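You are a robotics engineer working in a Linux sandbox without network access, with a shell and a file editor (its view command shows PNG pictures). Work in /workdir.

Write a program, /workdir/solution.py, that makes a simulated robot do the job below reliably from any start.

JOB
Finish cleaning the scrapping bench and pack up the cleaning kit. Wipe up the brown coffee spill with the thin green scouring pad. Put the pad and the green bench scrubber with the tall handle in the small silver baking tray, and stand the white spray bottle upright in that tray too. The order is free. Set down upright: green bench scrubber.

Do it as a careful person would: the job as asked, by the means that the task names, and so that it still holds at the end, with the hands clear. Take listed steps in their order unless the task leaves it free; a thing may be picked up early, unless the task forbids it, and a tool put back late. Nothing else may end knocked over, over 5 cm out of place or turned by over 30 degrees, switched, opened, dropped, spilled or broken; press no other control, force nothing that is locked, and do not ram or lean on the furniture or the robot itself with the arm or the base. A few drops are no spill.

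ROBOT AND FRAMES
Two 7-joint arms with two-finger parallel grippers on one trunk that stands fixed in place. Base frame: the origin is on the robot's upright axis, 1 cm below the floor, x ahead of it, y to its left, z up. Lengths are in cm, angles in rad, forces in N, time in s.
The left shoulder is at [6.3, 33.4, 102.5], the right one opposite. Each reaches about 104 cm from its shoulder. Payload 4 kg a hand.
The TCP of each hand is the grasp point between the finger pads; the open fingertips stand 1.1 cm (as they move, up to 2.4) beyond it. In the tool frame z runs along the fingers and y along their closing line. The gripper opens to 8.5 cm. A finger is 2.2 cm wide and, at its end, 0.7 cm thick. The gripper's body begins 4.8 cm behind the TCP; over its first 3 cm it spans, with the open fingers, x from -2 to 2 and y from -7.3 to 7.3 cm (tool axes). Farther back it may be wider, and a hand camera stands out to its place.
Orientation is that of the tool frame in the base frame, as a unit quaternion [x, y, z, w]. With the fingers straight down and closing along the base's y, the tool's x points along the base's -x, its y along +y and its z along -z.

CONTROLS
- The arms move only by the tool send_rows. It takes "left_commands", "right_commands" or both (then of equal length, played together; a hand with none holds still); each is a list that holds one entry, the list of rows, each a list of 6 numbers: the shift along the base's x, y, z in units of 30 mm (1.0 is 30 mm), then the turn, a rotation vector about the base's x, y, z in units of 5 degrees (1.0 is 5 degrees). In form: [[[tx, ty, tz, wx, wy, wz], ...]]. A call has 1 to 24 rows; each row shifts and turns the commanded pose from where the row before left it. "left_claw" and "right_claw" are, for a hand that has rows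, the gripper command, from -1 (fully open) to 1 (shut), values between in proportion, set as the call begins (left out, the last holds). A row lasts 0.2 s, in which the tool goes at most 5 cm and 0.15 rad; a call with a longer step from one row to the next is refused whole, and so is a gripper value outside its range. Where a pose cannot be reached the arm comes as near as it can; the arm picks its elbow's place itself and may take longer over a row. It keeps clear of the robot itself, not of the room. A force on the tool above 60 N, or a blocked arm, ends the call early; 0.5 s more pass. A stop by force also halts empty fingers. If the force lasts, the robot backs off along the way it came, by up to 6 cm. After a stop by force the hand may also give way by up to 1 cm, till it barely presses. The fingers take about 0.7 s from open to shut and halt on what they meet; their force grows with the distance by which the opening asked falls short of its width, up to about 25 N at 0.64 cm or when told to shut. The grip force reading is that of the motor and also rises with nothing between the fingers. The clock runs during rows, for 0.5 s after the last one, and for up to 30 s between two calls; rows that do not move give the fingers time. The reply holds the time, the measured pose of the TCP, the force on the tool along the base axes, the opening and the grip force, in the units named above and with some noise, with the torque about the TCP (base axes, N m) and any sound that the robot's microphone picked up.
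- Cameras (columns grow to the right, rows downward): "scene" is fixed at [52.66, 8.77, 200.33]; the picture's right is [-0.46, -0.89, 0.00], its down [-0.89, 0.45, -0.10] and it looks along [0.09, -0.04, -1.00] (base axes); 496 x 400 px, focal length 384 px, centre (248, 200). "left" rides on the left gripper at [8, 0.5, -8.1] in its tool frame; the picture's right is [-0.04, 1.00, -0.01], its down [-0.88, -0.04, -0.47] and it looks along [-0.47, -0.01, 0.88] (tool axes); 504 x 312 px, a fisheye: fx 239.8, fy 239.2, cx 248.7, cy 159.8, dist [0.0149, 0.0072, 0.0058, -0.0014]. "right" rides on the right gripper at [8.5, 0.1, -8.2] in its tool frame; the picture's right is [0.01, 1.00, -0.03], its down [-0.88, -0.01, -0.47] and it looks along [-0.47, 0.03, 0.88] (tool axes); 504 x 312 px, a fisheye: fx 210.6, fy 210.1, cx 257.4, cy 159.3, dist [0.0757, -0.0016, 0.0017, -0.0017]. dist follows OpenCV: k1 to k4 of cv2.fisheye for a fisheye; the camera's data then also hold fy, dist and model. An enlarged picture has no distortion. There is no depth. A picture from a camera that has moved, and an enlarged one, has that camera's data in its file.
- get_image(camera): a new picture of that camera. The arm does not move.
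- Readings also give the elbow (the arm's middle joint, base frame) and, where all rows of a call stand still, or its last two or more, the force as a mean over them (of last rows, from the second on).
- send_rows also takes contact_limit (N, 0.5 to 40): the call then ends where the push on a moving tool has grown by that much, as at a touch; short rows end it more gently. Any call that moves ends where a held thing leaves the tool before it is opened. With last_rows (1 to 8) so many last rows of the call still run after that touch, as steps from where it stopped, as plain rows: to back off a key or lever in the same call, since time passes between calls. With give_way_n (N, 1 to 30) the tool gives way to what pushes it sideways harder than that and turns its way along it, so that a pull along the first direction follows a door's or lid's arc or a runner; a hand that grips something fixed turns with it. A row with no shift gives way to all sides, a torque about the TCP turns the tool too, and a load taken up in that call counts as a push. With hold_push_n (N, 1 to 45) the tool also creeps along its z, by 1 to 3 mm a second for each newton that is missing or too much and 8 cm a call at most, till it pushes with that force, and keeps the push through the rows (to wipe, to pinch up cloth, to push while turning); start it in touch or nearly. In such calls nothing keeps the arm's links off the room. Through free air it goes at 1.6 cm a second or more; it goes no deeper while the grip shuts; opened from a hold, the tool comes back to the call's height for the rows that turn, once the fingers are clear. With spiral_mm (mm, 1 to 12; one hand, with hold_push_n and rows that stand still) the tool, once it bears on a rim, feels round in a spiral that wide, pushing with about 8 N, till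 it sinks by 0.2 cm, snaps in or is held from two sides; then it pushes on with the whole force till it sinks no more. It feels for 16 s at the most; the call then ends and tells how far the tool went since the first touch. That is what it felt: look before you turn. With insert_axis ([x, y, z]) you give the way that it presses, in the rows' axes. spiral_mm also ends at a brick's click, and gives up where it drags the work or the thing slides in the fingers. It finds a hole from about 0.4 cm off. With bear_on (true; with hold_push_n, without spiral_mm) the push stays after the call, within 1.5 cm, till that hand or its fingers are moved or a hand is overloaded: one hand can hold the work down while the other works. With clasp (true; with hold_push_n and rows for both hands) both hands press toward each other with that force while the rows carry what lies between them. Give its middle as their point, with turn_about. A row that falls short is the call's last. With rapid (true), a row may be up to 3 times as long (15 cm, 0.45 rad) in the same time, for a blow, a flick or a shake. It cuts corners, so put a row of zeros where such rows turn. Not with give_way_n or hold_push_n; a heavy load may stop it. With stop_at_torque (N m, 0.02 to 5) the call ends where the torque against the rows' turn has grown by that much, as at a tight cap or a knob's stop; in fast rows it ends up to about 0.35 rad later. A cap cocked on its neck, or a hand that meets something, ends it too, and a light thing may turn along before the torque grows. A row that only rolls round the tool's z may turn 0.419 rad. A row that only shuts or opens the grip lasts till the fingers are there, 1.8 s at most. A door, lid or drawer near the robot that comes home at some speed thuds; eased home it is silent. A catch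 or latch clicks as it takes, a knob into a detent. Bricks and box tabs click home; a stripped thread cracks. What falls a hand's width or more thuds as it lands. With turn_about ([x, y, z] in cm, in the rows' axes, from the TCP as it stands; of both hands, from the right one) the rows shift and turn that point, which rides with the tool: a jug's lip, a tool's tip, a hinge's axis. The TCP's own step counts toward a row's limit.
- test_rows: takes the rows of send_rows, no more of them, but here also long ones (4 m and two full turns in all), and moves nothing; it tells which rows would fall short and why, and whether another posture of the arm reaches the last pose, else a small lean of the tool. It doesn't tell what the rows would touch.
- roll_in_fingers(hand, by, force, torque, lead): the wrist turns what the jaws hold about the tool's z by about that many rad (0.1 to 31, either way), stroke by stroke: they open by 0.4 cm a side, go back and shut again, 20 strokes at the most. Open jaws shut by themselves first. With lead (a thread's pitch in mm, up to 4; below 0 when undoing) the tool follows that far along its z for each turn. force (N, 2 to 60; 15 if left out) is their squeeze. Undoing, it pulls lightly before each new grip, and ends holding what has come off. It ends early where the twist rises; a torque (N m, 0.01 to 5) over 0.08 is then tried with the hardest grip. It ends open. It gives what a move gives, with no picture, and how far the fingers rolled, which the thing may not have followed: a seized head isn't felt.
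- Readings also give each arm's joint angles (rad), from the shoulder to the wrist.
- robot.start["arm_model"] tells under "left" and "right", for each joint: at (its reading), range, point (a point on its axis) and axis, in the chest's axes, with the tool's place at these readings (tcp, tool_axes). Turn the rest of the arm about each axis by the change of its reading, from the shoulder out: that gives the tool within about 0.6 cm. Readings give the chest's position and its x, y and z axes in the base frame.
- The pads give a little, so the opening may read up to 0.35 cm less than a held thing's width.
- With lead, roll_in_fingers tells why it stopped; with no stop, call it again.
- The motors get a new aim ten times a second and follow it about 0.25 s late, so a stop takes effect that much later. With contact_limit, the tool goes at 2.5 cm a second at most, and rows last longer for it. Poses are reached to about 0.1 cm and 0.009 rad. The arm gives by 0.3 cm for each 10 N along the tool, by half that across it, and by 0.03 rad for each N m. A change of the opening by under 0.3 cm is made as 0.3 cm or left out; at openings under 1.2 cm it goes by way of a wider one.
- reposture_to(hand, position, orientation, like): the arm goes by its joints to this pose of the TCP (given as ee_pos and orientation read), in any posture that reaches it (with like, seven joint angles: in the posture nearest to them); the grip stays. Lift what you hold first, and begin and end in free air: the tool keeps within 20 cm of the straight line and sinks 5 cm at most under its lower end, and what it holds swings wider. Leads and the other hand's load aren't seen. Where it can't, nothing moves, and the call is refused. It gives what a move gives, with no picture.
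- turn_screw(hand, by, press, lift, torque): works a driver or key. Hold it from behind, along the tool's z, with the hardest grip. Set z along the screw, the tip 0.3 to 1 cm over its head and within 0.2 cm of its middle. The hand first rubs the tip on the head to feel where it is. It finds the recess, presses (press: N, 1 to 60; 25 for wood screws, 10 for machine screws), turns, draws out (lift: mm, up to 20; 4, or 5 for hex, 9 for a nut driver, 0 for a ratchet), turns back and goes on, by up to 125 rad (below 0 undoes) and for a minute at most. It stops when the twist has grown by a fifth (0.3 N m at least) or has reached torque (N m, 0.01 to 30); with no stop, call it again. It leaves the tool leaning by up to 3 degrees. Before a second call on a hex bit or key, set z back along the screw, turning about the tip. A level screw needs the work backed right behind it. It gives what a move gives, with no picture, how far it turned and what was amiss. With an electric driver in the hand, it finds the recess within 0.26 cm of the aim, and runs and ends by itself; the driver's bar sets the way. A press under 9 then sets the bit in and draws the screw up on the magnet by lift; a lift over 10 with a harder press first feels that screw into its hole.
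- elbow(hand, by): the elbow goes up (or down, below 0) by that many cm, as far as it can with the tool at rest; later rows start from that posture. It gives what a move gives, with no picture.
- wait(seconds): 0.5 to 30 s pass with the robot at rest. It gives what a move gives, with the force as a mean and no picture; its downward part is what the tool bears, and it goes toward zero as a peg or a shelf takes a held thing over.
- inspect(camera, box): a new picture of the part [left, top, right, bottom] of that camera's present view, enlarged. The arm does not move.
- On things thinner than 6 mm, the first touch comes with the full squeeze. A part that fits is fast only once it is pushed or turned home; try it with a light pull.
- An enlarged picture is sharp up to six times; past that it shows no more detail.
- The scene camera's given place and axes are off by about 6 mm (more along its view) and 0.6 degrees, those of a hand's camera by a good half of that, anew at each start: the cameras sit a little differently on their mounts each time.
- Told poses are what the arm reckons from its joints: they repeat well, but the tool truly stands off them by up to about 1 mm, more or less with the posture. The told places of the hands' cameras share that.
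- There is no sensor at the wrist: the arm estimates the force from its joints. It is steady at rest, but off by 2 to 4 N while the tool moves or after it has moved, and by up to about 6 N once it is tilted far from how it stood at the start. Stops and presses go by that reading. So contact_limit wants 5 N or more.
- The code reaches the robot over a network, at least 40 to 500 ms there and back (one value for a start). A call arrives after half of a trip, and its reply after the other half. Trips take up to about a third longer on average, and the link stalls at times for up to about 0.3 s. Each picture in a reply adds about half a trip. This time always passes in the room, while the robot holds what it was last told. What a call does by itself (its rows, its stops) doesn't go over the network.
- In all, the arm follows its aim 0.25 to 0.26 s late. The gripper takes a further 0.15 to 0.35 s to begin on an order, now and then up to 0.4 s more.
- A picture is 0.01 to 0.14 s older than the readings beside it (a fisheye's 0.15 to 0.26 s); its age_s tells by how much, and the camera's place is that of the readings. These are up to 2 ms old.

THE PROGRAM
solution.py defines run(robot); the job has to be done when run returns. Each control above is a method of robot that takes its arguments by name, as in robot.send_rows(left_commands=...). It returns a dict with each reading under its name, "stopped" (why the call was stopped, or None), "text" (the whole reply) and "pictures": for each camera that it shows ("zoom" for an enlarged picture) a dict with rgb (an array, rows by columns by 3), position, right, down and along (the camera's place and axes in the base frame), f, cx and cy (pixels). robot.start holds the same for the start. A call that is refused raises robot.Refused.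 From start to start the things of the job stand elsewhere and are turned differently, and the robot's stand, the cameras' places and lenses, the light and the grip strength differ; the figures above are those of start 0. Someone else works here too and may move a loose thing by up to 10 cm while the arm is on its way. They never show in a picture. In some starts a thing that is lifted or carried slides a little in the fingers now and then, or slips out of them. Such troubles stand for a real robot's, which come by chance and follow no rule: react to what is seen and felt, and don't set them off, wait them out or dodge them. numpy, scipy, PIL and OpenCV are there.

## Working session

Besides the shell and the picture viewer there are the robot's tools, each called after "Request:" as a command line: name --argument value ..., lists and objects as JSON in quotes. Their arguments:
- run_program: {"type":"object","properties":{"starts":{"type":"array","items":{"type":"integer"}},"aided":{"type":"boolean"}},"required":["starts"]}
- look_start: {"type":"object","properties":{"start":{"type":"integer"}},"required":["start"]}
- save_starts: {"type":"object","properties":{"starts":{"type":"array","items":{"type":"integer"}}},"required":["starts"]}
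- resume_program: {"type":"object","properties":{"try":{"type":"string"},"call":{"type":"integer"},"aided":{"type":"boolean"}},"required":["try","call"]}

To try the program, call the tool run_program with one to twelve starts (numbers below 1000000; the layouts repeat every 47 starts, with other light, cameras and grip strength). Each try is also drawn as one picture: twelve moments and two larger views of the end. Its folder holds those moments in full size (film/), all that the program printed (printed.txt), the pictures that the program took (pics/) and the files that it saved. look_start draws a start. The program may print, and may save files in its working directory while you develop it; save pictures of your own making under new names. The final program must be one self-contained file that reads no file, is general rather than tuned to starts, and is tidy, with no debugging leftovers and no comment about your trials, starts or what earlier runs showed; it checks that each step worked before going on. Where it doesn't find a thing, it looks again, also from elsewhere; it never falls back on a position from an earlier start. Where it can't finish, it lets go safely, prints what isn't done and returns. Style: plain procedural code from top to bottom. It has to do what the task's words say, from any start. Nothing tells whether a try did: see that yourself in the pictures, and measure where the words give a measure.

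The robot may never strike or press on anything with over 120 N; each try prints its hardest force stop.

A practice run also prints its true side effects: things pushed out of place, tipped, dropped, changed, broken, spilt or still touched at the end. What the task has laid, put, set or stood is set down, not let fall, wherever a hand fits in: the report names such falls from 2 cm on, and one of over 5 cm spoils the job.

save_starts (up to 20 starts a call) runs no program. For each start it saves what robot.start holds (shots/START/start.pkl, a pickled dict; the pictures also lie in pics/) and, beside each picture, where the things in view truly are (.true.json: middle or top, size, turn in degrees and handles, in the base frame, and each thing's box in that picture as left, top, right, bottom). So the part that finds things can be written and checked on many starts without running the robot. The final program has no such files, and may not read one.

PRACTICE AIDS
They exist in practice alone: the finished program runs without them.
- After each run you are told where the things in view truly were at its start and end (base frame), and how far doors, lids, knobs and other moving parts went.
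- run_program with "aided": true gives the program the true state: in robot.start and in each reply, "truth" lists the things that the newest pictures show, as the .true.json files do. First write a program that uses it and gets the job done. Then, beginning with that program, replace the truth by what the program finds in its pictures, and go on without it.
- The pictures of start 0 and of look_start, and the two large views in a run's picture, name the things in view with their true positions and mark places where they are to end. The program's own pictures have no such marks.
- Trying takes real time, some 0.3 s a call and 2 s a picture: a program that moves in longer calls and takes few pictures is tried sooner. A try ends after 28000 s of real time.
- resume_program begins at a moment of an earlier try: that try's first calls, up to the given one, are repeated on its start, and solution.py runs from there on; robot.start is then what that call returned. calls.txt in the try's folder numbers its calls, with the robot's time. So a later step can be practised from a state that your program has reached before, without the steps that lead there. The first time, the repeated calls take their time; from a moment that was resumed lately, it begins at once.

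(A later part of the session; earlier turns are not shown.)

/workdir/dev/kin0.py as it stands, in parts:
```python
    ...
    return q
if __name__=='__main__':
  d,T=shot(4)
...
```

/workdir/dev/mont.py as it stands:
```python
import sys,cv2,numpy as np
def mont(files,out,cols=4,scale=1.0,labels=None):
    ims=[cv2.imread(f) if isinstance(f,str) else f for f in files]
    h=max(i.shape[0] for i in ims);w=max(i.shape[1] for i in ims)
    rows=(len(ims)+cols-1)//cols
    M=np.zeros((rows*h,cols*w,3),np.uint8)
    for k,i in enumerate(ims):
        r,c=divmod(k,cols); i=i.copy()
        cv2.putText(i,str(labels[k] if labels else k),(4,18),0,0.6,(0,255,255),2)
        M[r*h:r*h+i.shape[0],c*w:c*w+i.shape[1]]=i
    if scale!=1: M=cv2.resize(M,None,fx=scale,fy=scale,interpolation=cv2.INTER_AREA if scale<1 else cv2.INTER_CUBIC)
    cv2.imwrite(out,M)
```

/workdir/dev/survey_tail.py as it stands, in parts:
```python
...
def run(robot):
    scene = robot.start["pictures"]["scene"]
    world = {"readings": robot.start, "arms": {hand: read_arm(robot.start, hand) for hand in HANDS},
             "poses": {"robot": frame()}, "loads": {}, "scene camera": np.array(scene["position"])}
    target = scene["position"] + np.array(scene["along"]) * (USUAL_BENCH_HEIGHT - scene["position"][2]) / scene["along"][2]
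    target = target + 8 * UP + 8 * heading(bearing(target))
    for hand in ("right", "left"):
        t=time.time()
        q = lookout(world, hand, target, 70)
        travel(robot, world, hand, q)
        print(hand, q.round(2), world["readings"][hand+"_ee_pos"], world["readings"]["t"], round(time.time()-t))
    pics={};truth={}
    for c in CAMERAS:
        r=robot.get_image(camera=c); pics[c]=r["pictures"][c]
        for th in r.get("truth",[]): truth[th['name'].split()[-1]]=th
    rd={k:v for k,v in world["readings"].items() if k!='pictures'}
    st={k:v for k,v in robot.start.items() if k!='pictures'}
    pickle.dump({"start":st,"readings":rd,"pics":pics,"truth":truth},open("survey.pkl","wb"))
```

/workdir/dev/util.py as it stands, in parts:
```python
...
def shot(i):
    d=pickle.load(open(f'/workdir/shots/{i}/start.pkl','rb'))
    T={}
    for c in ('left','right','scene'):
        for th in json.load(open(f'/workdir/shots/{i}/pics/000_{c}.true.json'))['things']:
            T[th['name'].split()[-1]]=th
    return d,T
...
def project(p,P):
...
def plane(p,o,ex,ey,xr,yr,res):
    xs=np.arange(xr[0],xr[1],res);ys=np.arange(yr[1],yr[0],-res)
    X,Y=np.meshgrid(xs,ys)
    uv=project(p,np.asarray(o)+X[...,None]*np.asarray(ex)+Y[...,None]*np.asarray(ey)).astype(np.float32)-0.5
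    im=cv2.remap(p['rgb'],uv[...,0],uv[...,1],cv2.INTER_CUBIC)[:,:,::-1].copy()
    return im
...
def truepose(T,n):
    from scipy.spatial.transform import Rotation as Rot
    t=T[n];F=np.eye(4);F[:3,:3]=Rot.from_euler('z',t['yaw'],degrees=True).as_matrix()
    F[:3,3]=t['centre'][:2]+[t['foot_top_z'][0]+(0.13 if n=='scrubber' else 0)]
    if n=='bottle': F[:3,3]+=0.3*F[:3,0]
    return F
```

Request:
run_program --starts '[0,1,3,8,9,10,12,14,16,19,21,28]' --aided true

```text
start 0: the program ran to its end; ended at 9 s after 5 calls; force stops 0; side effects: scouring pad was laid on the spill, not wiped over it; picture: runs/013_start0/film.png
truly, at the start (base frame, cm): scouring pad middle [84.2, -5.9, 93.4], turned 164.0 degrees; baking tray middle [62.2, 25.4, 93.9], turned 24.0 degrees; bench scrubber middle [90.3, 11.6, 103.1], turned 59.0 degrees; sanitiser bottle middle [83.4, -25.4, 106.4], turned -67.0 degrees
truly, at the end (base frame, cm): scouring pad middle [84.2, -5.9, 93.4], turned 164.0 degrees; baking tray middle [62.2, 25.4, 93.9], turned 24.0 degrees; bench scrubber middle [90.3, 11.6, 103.1], turned 59.0 degrees; sanitiser bottle middle [83.4, -25.4, 106.4], turned -67.0 degrees; sanitiser bottle trigger middle [82.0, -22.0, 115.5], turned to -0.0 degrees (shut 0.0, open 20.0)
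truly, parts that move: sanitiser bottle trigger turns from 0 (shut) to 20 (open) degrees: -0 at the start, -0 to -0 on the way, -0 at the end
right [-0.69  0.05  0.01  1.78 -1.13  1.56  1.85] [46.53, -30.43, 123.65] 4.0 7
left [-0.8   0.05  0.01  1.78 -1.1   1.58  1.86] [45.85, 34.65, 122.97] 8.3 8

start 1: the program ran to its end; ended at 21 s after 5 calls; force stops 0; side effects: scouring pad was laid on the spill, not wiped over it; picture: runs/013_start1/film.png
truly, at the start (base frame, cm): scouring pad middle [80.2, -16.8, 92.8], turned 96.0 degrees; baking tray middle [58.0, 39.5, 93.4], turned 124.0 degrees; bench scrubber middle [93.1, 15.0, 102.5], turned 38.0 degrees; sanitiser bottle middle [97.6, -5.2, 105.8], turned 79.0 degrees
truly, at the end (base frame, cm): scouring pad middle [80.2, -16.8, 92.8], turned 96.0 degrees; baking tray middle [58.0, 39.5, 93.4], turned 124.0 degrees; bench scrubber middle [93.1, 15.0, 102.5], turned 38.0 degrees; sanitiser bottle middle [97.6, -5.2, 105.8], turned 79.0 degrees
right [-0.74  0.05  0.01  1.78 -1.14  1.56  1.85] [46.68, -32.41, 123.77] 13.3 22
left [-0.6  -0.25  0.02  2.04 -1.15  1.26  1.67] [43.56, 26.61, 122.96] 19.1 10

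start 3: the program ran to its end; ended at 20 s after 6 calls; force stops 0; side effects: scouring pad was laid on the spill, not wiped over it; picture: runs/013_start3/film.png
truly, at the start (base frame, cm): scouring pad middle [49.1, -73.5, 92.1], turned -89.0 degrees; baking tray middle [63.8, -29.0, 92.6], turned 155.0 degrees; bench scrubber middle [93.1, -36.6, 101.8], turned -20.0 degrees; sanitiser bottle middle [59.6, -86.2, 105.1], turned -33.0 degrees
truly, at the end (base frame, cm): scouring pad middle [49.1, -73.5, 92.1], turned -89.0 degrees; baking tray middle [63.8, -29.0, 92.6], turned 155.0 degrees; bench scrubber middle [93.1, -36.6, 101.8], turned -20.0 degrees; sanitiser bottle middle [59.6, -86.2, 105.1], turned -33.0 degrees; sanitiser bottle trigger middle [56.5, -84.2, 114.1], turned to -0.0 degrees (shut 0.0, open 20.0)
truly, parts that move: sanitiser bottle trigger turns from 0 (shut) to 20 (open) degrees: -0 at the start, -0 to -0 on the way, -0 at the end
right [-1.67  0.05  0.    1.78 -1.04  1.6   1.89] [29.76, -63.17, 121.66] 14.9 28
left [-0.2   0.04  0.01  1.79 -1.3   1.47  1.81] [44.43, 10.6, 127.73] 19.3 9

start 8: the program ran to its end; ended at 10 s after 5 calls; force stops 0; side effects: scouring pad was laid on the spill, not wiped over it; picture: runs/013_start8/film.png
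truly, at the start (base frame, cm): scouring pad middle [73.2, -11.5, 92.9], turned 147.0 degrees; baking tray middle [61.4, 14.2, 93.5], turned 168.0 degrees; bench scrubber middle [73.3, 35.0, 102.6], turned -145.0 degrees; sanitiser bottle middle [94.2, -36.7, 106.0], turned -157.0 degrees
truly, at the end (base frame, cm): scouring pad middle [73.2, -11.5, 92.9], turned 147.0 degrees; baking tray middle [61.4, 14.2, 93.5], turned 168.0 degrees; bench scrubber middle [73.3, 35.0, 102.6], turned -145.0 degrees; sanitiser bottle middle [94.2, -36.7, 106.0], turned -157.0 degrees
right [-0.94  0.05  0.01  1.78 -1.2   1.52  1.83] [47.75, -41.5, 125.34] 4.7 8
left [-0.76  0.05  0.01  1.78 -1.24  1.5   1.82] [49.26, 34.08, 126.16] 9.2 8

start 9: the program ran to its end; ended at 9 s after 5 calls; force stops 0; side effects: scouring pad was laid on the spill, not wiped over it; picture: runs/013_start9/film.png
truly, at the start (base frame, cm): scouring pad middle [58.4, -0.2, 91.9], turned -6.0 degrees; baking tray middle [60.4, 25.2, 92.4], turned 174.0 degrees; bench scrubber middle [87.0, -42.9, 101.6], turned 24.0 degrees; sanitiser bottle middle [91.0, 26.9, 104.9], turned -73.0 degrees
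truly, at the end (base frame, cm): scouring pad middle [58.4, -0.2, 91.9], turned -6.0 degrees; baking tray middle [60.4, 25.2, 92.4], turned 174.0 degrees; bench scrubber middle [87.0, -42.9, 101.6], turned 24.0 degrees; sanitiser bottle middle [91.0, 26.9, 104.9], turned -73.0 degrees; sanitiser bottle trigger middle [89.9, 30.4, 114.0], turned to -0.0 degrees (shut 0.0, open 20.0)
truly, parts that move: sanitiser bottle trigger turns from 0 (shut) to 20 (open) degrees: -0 at the start, -0 to -0 on the way, -0 at the end
right [-0.9   0.05  0.01  1.78 -1.2   1.52  1.83] [47.86, -39.85, 125.17] 4.6 8
left [-0.77  0.05  0.01  1.78 -1.22  1.51  1.82] [48.94, 34.48, 125.81] 8.9 8

start 10: the program ran to its end; ended at 18 s after 5 calls; force stops 0; side effects: scouring pad was laid on the spill, not wiped over it; picture: runs/013_start10/film.png
truly, at the start (base frame, cm): scouring pad middle [76.2, -22.0, 91.8], turned 13.0 degrees; baking tray middle [63.5, 27.1, 92.3], turned 25.0 degrees; bench scrubber middle [84.5, -1.7, 101.5], turned 97.0 degrees; sanitiser bottle middle [98.1, -31.4, 104.8], turned -58.0 degrees
truly, at the end (base frame, cm): scouring pad middle [76.2, -22.0, 91.8], turned 13.0 degrees; baking tray middle [63.5, 27.1, 92.3], turned 25.0 degrees; bench scrubber middle [84.5, -1.7, 101.5], turned 97.0 degrees; sanitiser bottle middle [98.1, -31.4, 104.8], turned -58.0 degrees
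right [-0.7   0.05  0.01  1.78 -1.2   1.52  1.83] [48.37, -31.15, 125.38] 12.8 22
left [-0.93  0.05  0.01  1.78 -1.16  1.54  1.84] [46.74, 40.38, 124.29] 17.2 8

start 12: the program ran to its end; ended at 12 s after 5 calls; force stops 0; side effects: scouring pad was laid on the spill, not wiped over it; picture: runs/013_start12/film.png
truly, at the start (base frame, cm): scouring pad middle [83.2, -41.8, 91.7], turned -173.0 degrees; baking tray middle [85.2, 3.9, 92.2], turned -133.0 degrees; bench scrubber middle [93.1, -25.1, 101.4], turned 42.0 degrees; sanitiser bottle middle [69.7, -76.9, 104.7], turned 56.0 degrees
truly, at the end (base frame, cm): scouring pad middle [83.2, -41.8, 91.7], turned -173.0 degrees; baking tray middle [85.2, 3.9, 92.2], turned -133.0 degrees; bench scrubber middle [93.1, -25.1, 101.4], turned 42.0 degrees; sanitiser bottle middle [69.7, -76.9, 104.7], turned 56.0 degrees; sanitiser bottle trigger middle [67.7, -79.9, 113.7], turned to -0.0 degrees (shut 0.0, open 20.0); mug middle [74.1, -48.0, 150.9], turned 179.0 degrees
truly, parts that move: sanitiser bottle trigger turns from 0 (shut) to 20 (open) degrees: -0 at the start, -0 to -0 on the way, -0 at the end
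right [-1.17  0.05  0.01  1.78 -1.04  1.61  1.89] [41.3, -47.95, 121.76] 7.3 14
left [-0.44  0.04  0.01  1.79 -1.22  1.51  1.83] [46.66, 20.22, 125.67] 11.6 8

start 14: the program ran to its end; ended at 14 s after 6 calls; force stops 0; side effects: scouring pad was laid on the spill, not wiped over it; picture: runs/013_start14/film.png
truly, at the start (base frame, cm): scouring pad middle [85.4, -11.2, 93.4], turned 136.0 degrees; baking tray middle [59.6, 13.1, 93.9], turned -94.0 degrees; bench scrubber middle [86.1, -29.0, 103.1], turned 26.0 degrees; sanitiser bottle middle [89.7, 20.4, 106.4], turned 45.0 degrees
truly, at the end (base frame, cm): scouring pad middle [85.4, -11.2, 93.4], turned 136.0 degrees; baking tray middle [59.6, 13.1, 93.9], turned -94.0 degrees; bench scrubber middle [86.1, -29.0, 103.1], turned 26.0 degrees; sanitiser bottle middle [89.7, 20.4, 106.4], turned 45.0 degrees; sanitiser bottle trigger middle [87.1, 17.9, 115.4], turned to -0.0 degrees (shut 0.0, open 20.0)
truly, parts that move: sanitiser bottle trigger turns from 0 (shut) to 20 (open) degrees: -0 at the start, -0 to -0 on the way, -0 at the end
right [-0.73 -0.1   0.01  1.92 -1.16  1.48  1.81] [44.19, -29.6, 123.94] 4.3 7
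left [-0.8   0.05  0.01  1.78 -1.13  1.56  1.85] [46.5, 34.58, 123.55] 11.0 13

start 16: the program ran to its end; ended at 20 s after 6 calls; force stops 0; side effects: scouring pad was laid on the spill, not wiped over it; picture: runs/013_start16/film.png
truly, at the start (base frame, cm): scouring pad middle [49.6, -62.8, 92.6], turned -173.0 degrees; baking tray middle [54.8, -34.0, 93.2], turned -47.0 degrees; bench scrubber middle [94.1, -39.5, 102.3], turned -58.0 degrees; sanitiser bottle middle [54.1, -90.5, 105.7], turned 116.0 degrees
truly, at the end (base frame, cm): scouring pad middle [49.6, -62.8, 92.6], turned -173.0 degrees; baking tray middle [54.8, -34.0, 93.2], turned -47.0 degrees; bench scrubber middle [94.1, -39.5, 102.3], turned -58.0 degrees; sanitiser bottle middle [54.1, -90.5, 105.7], turned 116.0 degrees
right [-1.66 -0.24  0.    2.03 -1.03  1.61  1.85] [31.16, -51.12, 121.27] 14.3 25
left [-0.26  0.04  0.01  1.79 -1.26  1.49  1.82] [44.75, 13.05, 126.68] 18.9 8

start 19: the program ran to its end; ended at 9 s after 5 calls; force stops 0; side effects: scouring pad was laid on the spill, not wiped over it; picture: runs/013_start19/film.png
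truly, at the start (base frame, cm): scouring pad middle [91.2, -21.5, 91.8], turned 15.0 degrees; baking tray middle [58.5, 25.7, 92.4], turned -141.0 degrees; bench scrubber middle [85.2, 14.9, 101.5], turned -86.0 degrees; sanitiser bottle middle [85.4, -35.4, 104.8], turned 121.0 degrees
truly, at the end (base frame, cm): scouring pad middle [91.2, -21.5, 91.8], turned 15.0 degrees; baking tray middle [58.5, 25.7, 92.4], turned -141.0 degrees; bench scrubber middle [85.2, 14.9, 101.5], turned -86.0 degrees; sanitiser bottle middle [85.4, -35.4, 104.8], turned 121.0 degrees; sanitiser bottle trigger middle [87.3, -38.5, 113.9], turned to -0.0 degrees (shut 0.0, open 20.0)
truly, parts that move: sanitiser bottle trigger turns from 0 (shut) to 20 (open) degrees: -0 at the start, -0 to -0 on the way, -0 at the end
right [-0.71  0.05  0.01  1.78 -1.14  1.56  1.85] [46.76, -31.04, 123.93] 4.0 7
left [-0.81  0.05  0.01  1.78 -1.11  1.57  1.86] [46.1, 35.17, 123.3] 8.1 7

start 21: the program ran to its end; ended at 11 s after 6 calls; force stops 0; side effects: scouring pad was laid on the spill, not wiped over it; picture: runs/013_start21/film.png
truly, at the start (base frame, cm): scouring pad middle [100.3, -4.4, 93.2], turned -86.0 degrees; baking tray middle [63.4, 12.8, 93.8], turned -160.0 degrees; bench scrubber middle [92.2, 15.9, 102.9], turned 56.0 degrees; sanitiser bottle middle [83.5, -21.5, 106.2], turned 120.0 degrees
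truly, at the end (base frame, cm): scouring pad middle [100.3, -4.4, 93.2], turned -86.0 degrees; baking tray middle [63.4, 12.8, 93.8], turned -160.0 degrees; bench scrubber middle [92.2, 15.9, 102.9], turned 56.0 degrees; sanitiser bottle middle [83.5, -21.5, 106.2], turned 120.0 degrees; sanitiser bottle trigger middle [85.3, -24.7, 115.3], turned to -0.0 degrees (shut 0.0, open 20.0)
truly, parts that move: sanitiser bottle trigger turns from 0 (shut) to 20 (open) degrees: -0 at the start, -0 to -0 on the way, -0 at the end
right [-0.83  0.05  0.01  1.78 -1.19  1.53  1.83] [48.01, -36.7, 125.0] 4.3 8
left [-0.81  0.05  0.01  1.78 -1.19  1.52  1.83] [48.18, 35.82, 125.12] 9.8 10

start 28: the program ran to its end; ended at 13 s after 6 calls; force stops 0; side effects: scouring pad was laid on the spill, not wiped over it; picture: runs/013_start28/film.png
truly, at the start (base frame, cm): scouring pad middle [90.6, 14.9, 92.6], turned -26.0 degrees; baking tray middle [58.4, 23.4, 93.1], turned 1.0 degrees; bench scrubber middle [67.4, 54.2, 102.3], turned 79.0 degrees; sanitiser bottle middle [99.4, -17.7, 105.6], turned -11.0 degrees
truly, at the end (base frame, cm): scouring pad middle [90.6, 14.9, 92.6], turned -26.0 degrees; baking tray middle [58.4, 23.4, 93.1], turned 1.0 degrees; bench scrubber middle [67.4, 54.2, 102.3], turned 79.0 degrees; sanitiser bottle middle [99.4, -17.7, 105.6], turned -11.0 degrees
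right [-0.58  0.05  0.01  1.79 -1.25  1.49  1.82] [48.96, -26.36, 126.42] 4.5 8
left [-1.11  0.05  0.01  1.78 -1.15  1.55  1.84] [44.61, 47.55, 123.99] 11.0 12
```

```bash
cd /workdir/dev && ls ../runs/013_start0 && cat >> util.py <<'EOF'
SURV=[0,1,3,8,9,10,12,14,16,19,21,28]
def survey(i):
    d=pickle.load(open(f'/workdir/runs/013_start{i}/survey.pkl','rb')); s,T=shot(i)
    for k,v in d['truth'].items():
        if k not in T or 'foot_top_z' not in T[k]: T[k]=v
    return d,s,T
EOF
python -c "
from util import *
ims=[];lab=[]
for i in SURV:
    d,s,T=survey(i)
    for c in ('left','right'): ims.append(d['pics'][c]['rgb'][:,:,::-1].copy()); lab.append(f'{i}{c[0]}')
mont(ims,'m0.png',4,labels=lab)
"
```

```text
calls.txt
film
film.png
pics
printed.txt
solution.py
survey.pkl
```

View /workdir/dev/m0.png

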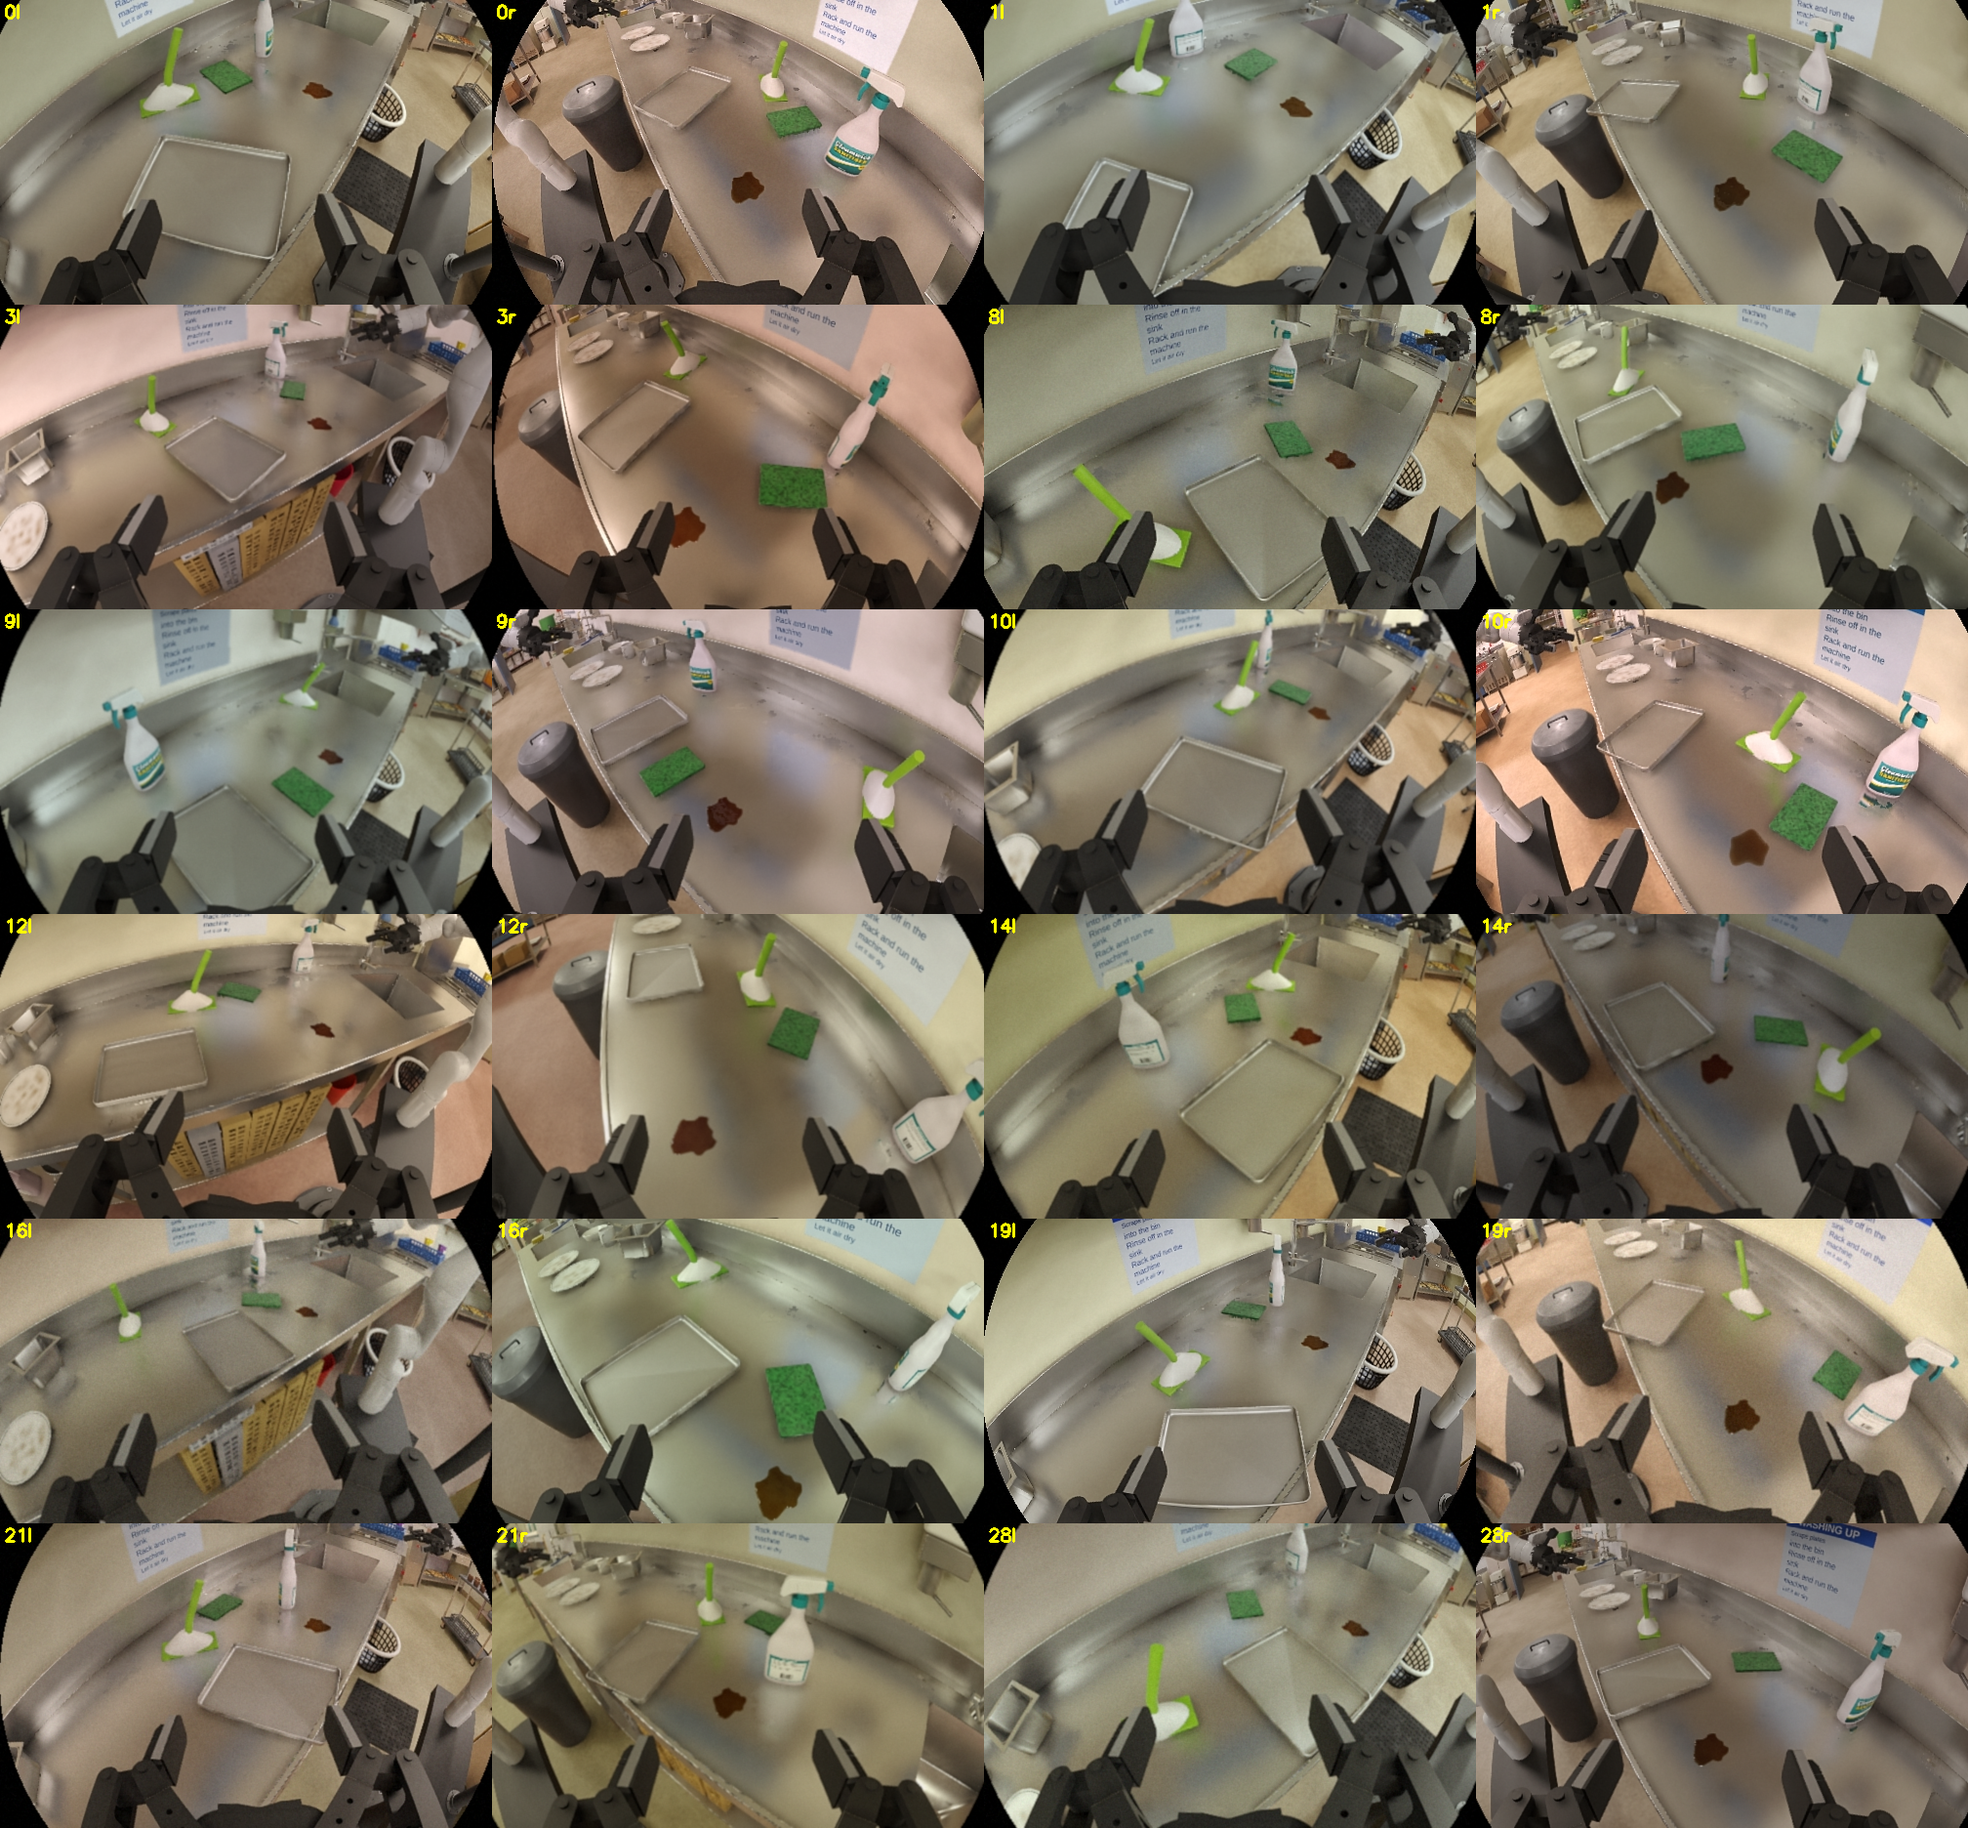

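```bash
cd /workdir/dev && cat > col.py <<'EOF'
from util import *
np.set_printoptions(suppress=True,precision=2,linewidth=200)
def norm(rgb):
    im=rgb.astype(np.float32); lit=im[im.min(-1)>45]
    med=np.median(lit/lit.mean(1,keepdims=True),0)
    return im/med/np.median(lit.mean(1))
st={k:[] for k in ('pad','lime','teal','spill','white','cone')}
pics=[]
for i in range(30):
    s,T=shot(i); pics.append((i,'s',s['pictures']['scene'],T))
for i in SURV:
    d,s,T=survey(i)
    for c in ('left','right'): pics.append((i,c[0],d['pics'][c],T))
if __name__=='__main__':
  H=np.zeros((100,180)); 
  for i,c,p,T in pics:
    n=norm(p['rgb']); hsv=cv2.cvtColor(cv2.GaussianBlur(n,(0,0),0.7),cv2.COLOR_RGB2HSV)
    np.add.at(H,((hsv[...,1]*99).astype(int).clip(0,99)[hsv[...,2]>.25],(hsv[...,0]/2).astype(int).clip(0,179)[hsv[...,2]>.25]),1)
    for k,name,P in (('pad','pad',[0,0,.9]),('lime','scrubber',[-5,0,15.5]),('teal','bottle',[0,0,21.5]),('white','bottle',[0,0,13]),('cone','scrubber',[3,0,2])):
        if name not in T or 'foot_top_z' not in T[name]: continue
        F=truepose(T,name); u,v=project(p,F[:3,:3]@P+F[:3,3]).astype(int)
        if not(5<u<n.shape[1]-5 and 5<v<n.shape[0]-5): continue
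        w=hsv[v-5:v+6,u-5:u+6].reshape(-1,3)
        o=np.argsort(-w[:,1 if k in('pad','lime','teal') else 2])[:{'pad':121,'teal':12}.get(k,30)]
        st[k].append(np.median(w[o],0))
  for k,v in st.items():
    if v: print(k,len(v),np.percentile(v,[0,5,15,50,85,95,100],axis=0).T)
  im=cv2.applyColorMap((np.log1p(H)/np.log1p(H.max())*255).astype(np.uint8),cv2.COLORMAP_TURBO); im=cv2.resize(im,(1080,600),interpolation=0)
  for h in range(0,360,20): cv2.line(im,(h*3,0),(h*3,600),(255,255,255),1); cv2.putText(im,str(h),(h*3,595),0,.4,(255,255,255))
  for s in range(0,10): cv2.line(im,(0,s*60),(1080,s*60),(255,255,255),1); cv2.putText(im,str(s/10),(860,s*60+12),0,.4,(255,255,255))
  cv2.imwrite('m0.png',im)
EOF
python col.py
```

```text
pad 54 [[119.08 120.44 122.25 126.22 133.21 134.24 138.26]
 [  0.27   0.3    0.36   0.49   0.52   0.56   0.61]
 [  0.71   0.72   0.8    0.88   0.95   0.98   1.04]]
lime 54 [[79.81 80.7  81.42 84.89 87.48 88.58 89.8 ]
 [ 0.5   0.54  0.6   0.69  0.77  0.79  0.81]
 [ 0.91  1.05  1.18  1.33  1.52  1.6   1.67]]
teal 49 [[177.95 179.14 183.34 188.76 193.08 216.86 219.48]
 [  0.18   0.28   0.39   0.71   0.77   0.8    0.81]
 [  0.61   0.72   0.81   0.92   1.19   1.29   1.75]]
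white 54 [[218.17 219.99 225.8  230.35 233.82 237.24 249.95]
 [  0.07   0.1    0.11   0.14   0.16   0.18   0.37]
 [  1.25   1.52   1.68   1.81   1.99   2.06   2.17]]
cone 54 [[128.89 207.66 211.92 218.54 223.46 225.89 228.22]
 [  0.02   0.06   0.08   0.11   0.13   0.15   0.17]
 [  0.37   1.5    1.61   1.81   1.97   2.1    2.15]]
```

View /workdir/dev/m0.png

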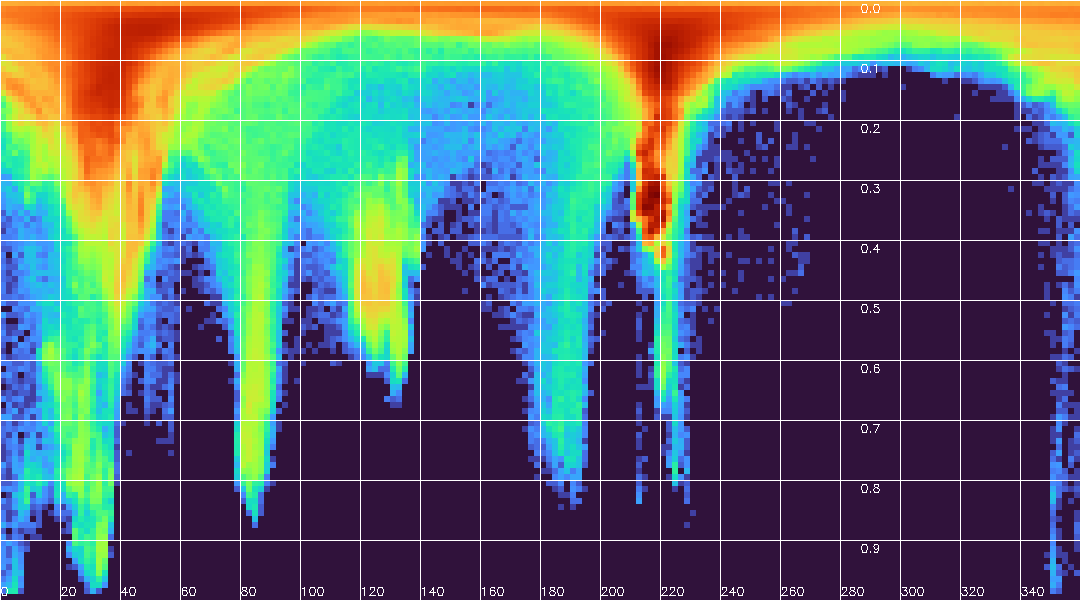

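```bash
cd /workdir/dev && python -c "
from util import *
ims=[];lab=[]
for i in (0,8,10,14,19,28):
    d,s,T=survey(i); F=truepose(T,'tray')
    for c in ('scene','left','right'):
        im=plane(d['pics'][c],F[:3,3]+[0,0,1.9],F[:3,0],F[:3,1],(-20,20),(-16,16),0.125)
        cv2.rectangle(im,(40,40),(280,216),(0,0,255),1) if 0 else None
        for x in (-15,15):
            for y in (-11,11): cv2.circle(im,(int((x+20)*8),int((16-y)*8)),1,(0,0,255),-1)
        ims.append(im); lab.append(f'{i}{c[0]}')
mont(ims,'m0.png',6,labels=lab)
"
```

```text
(no output)
```

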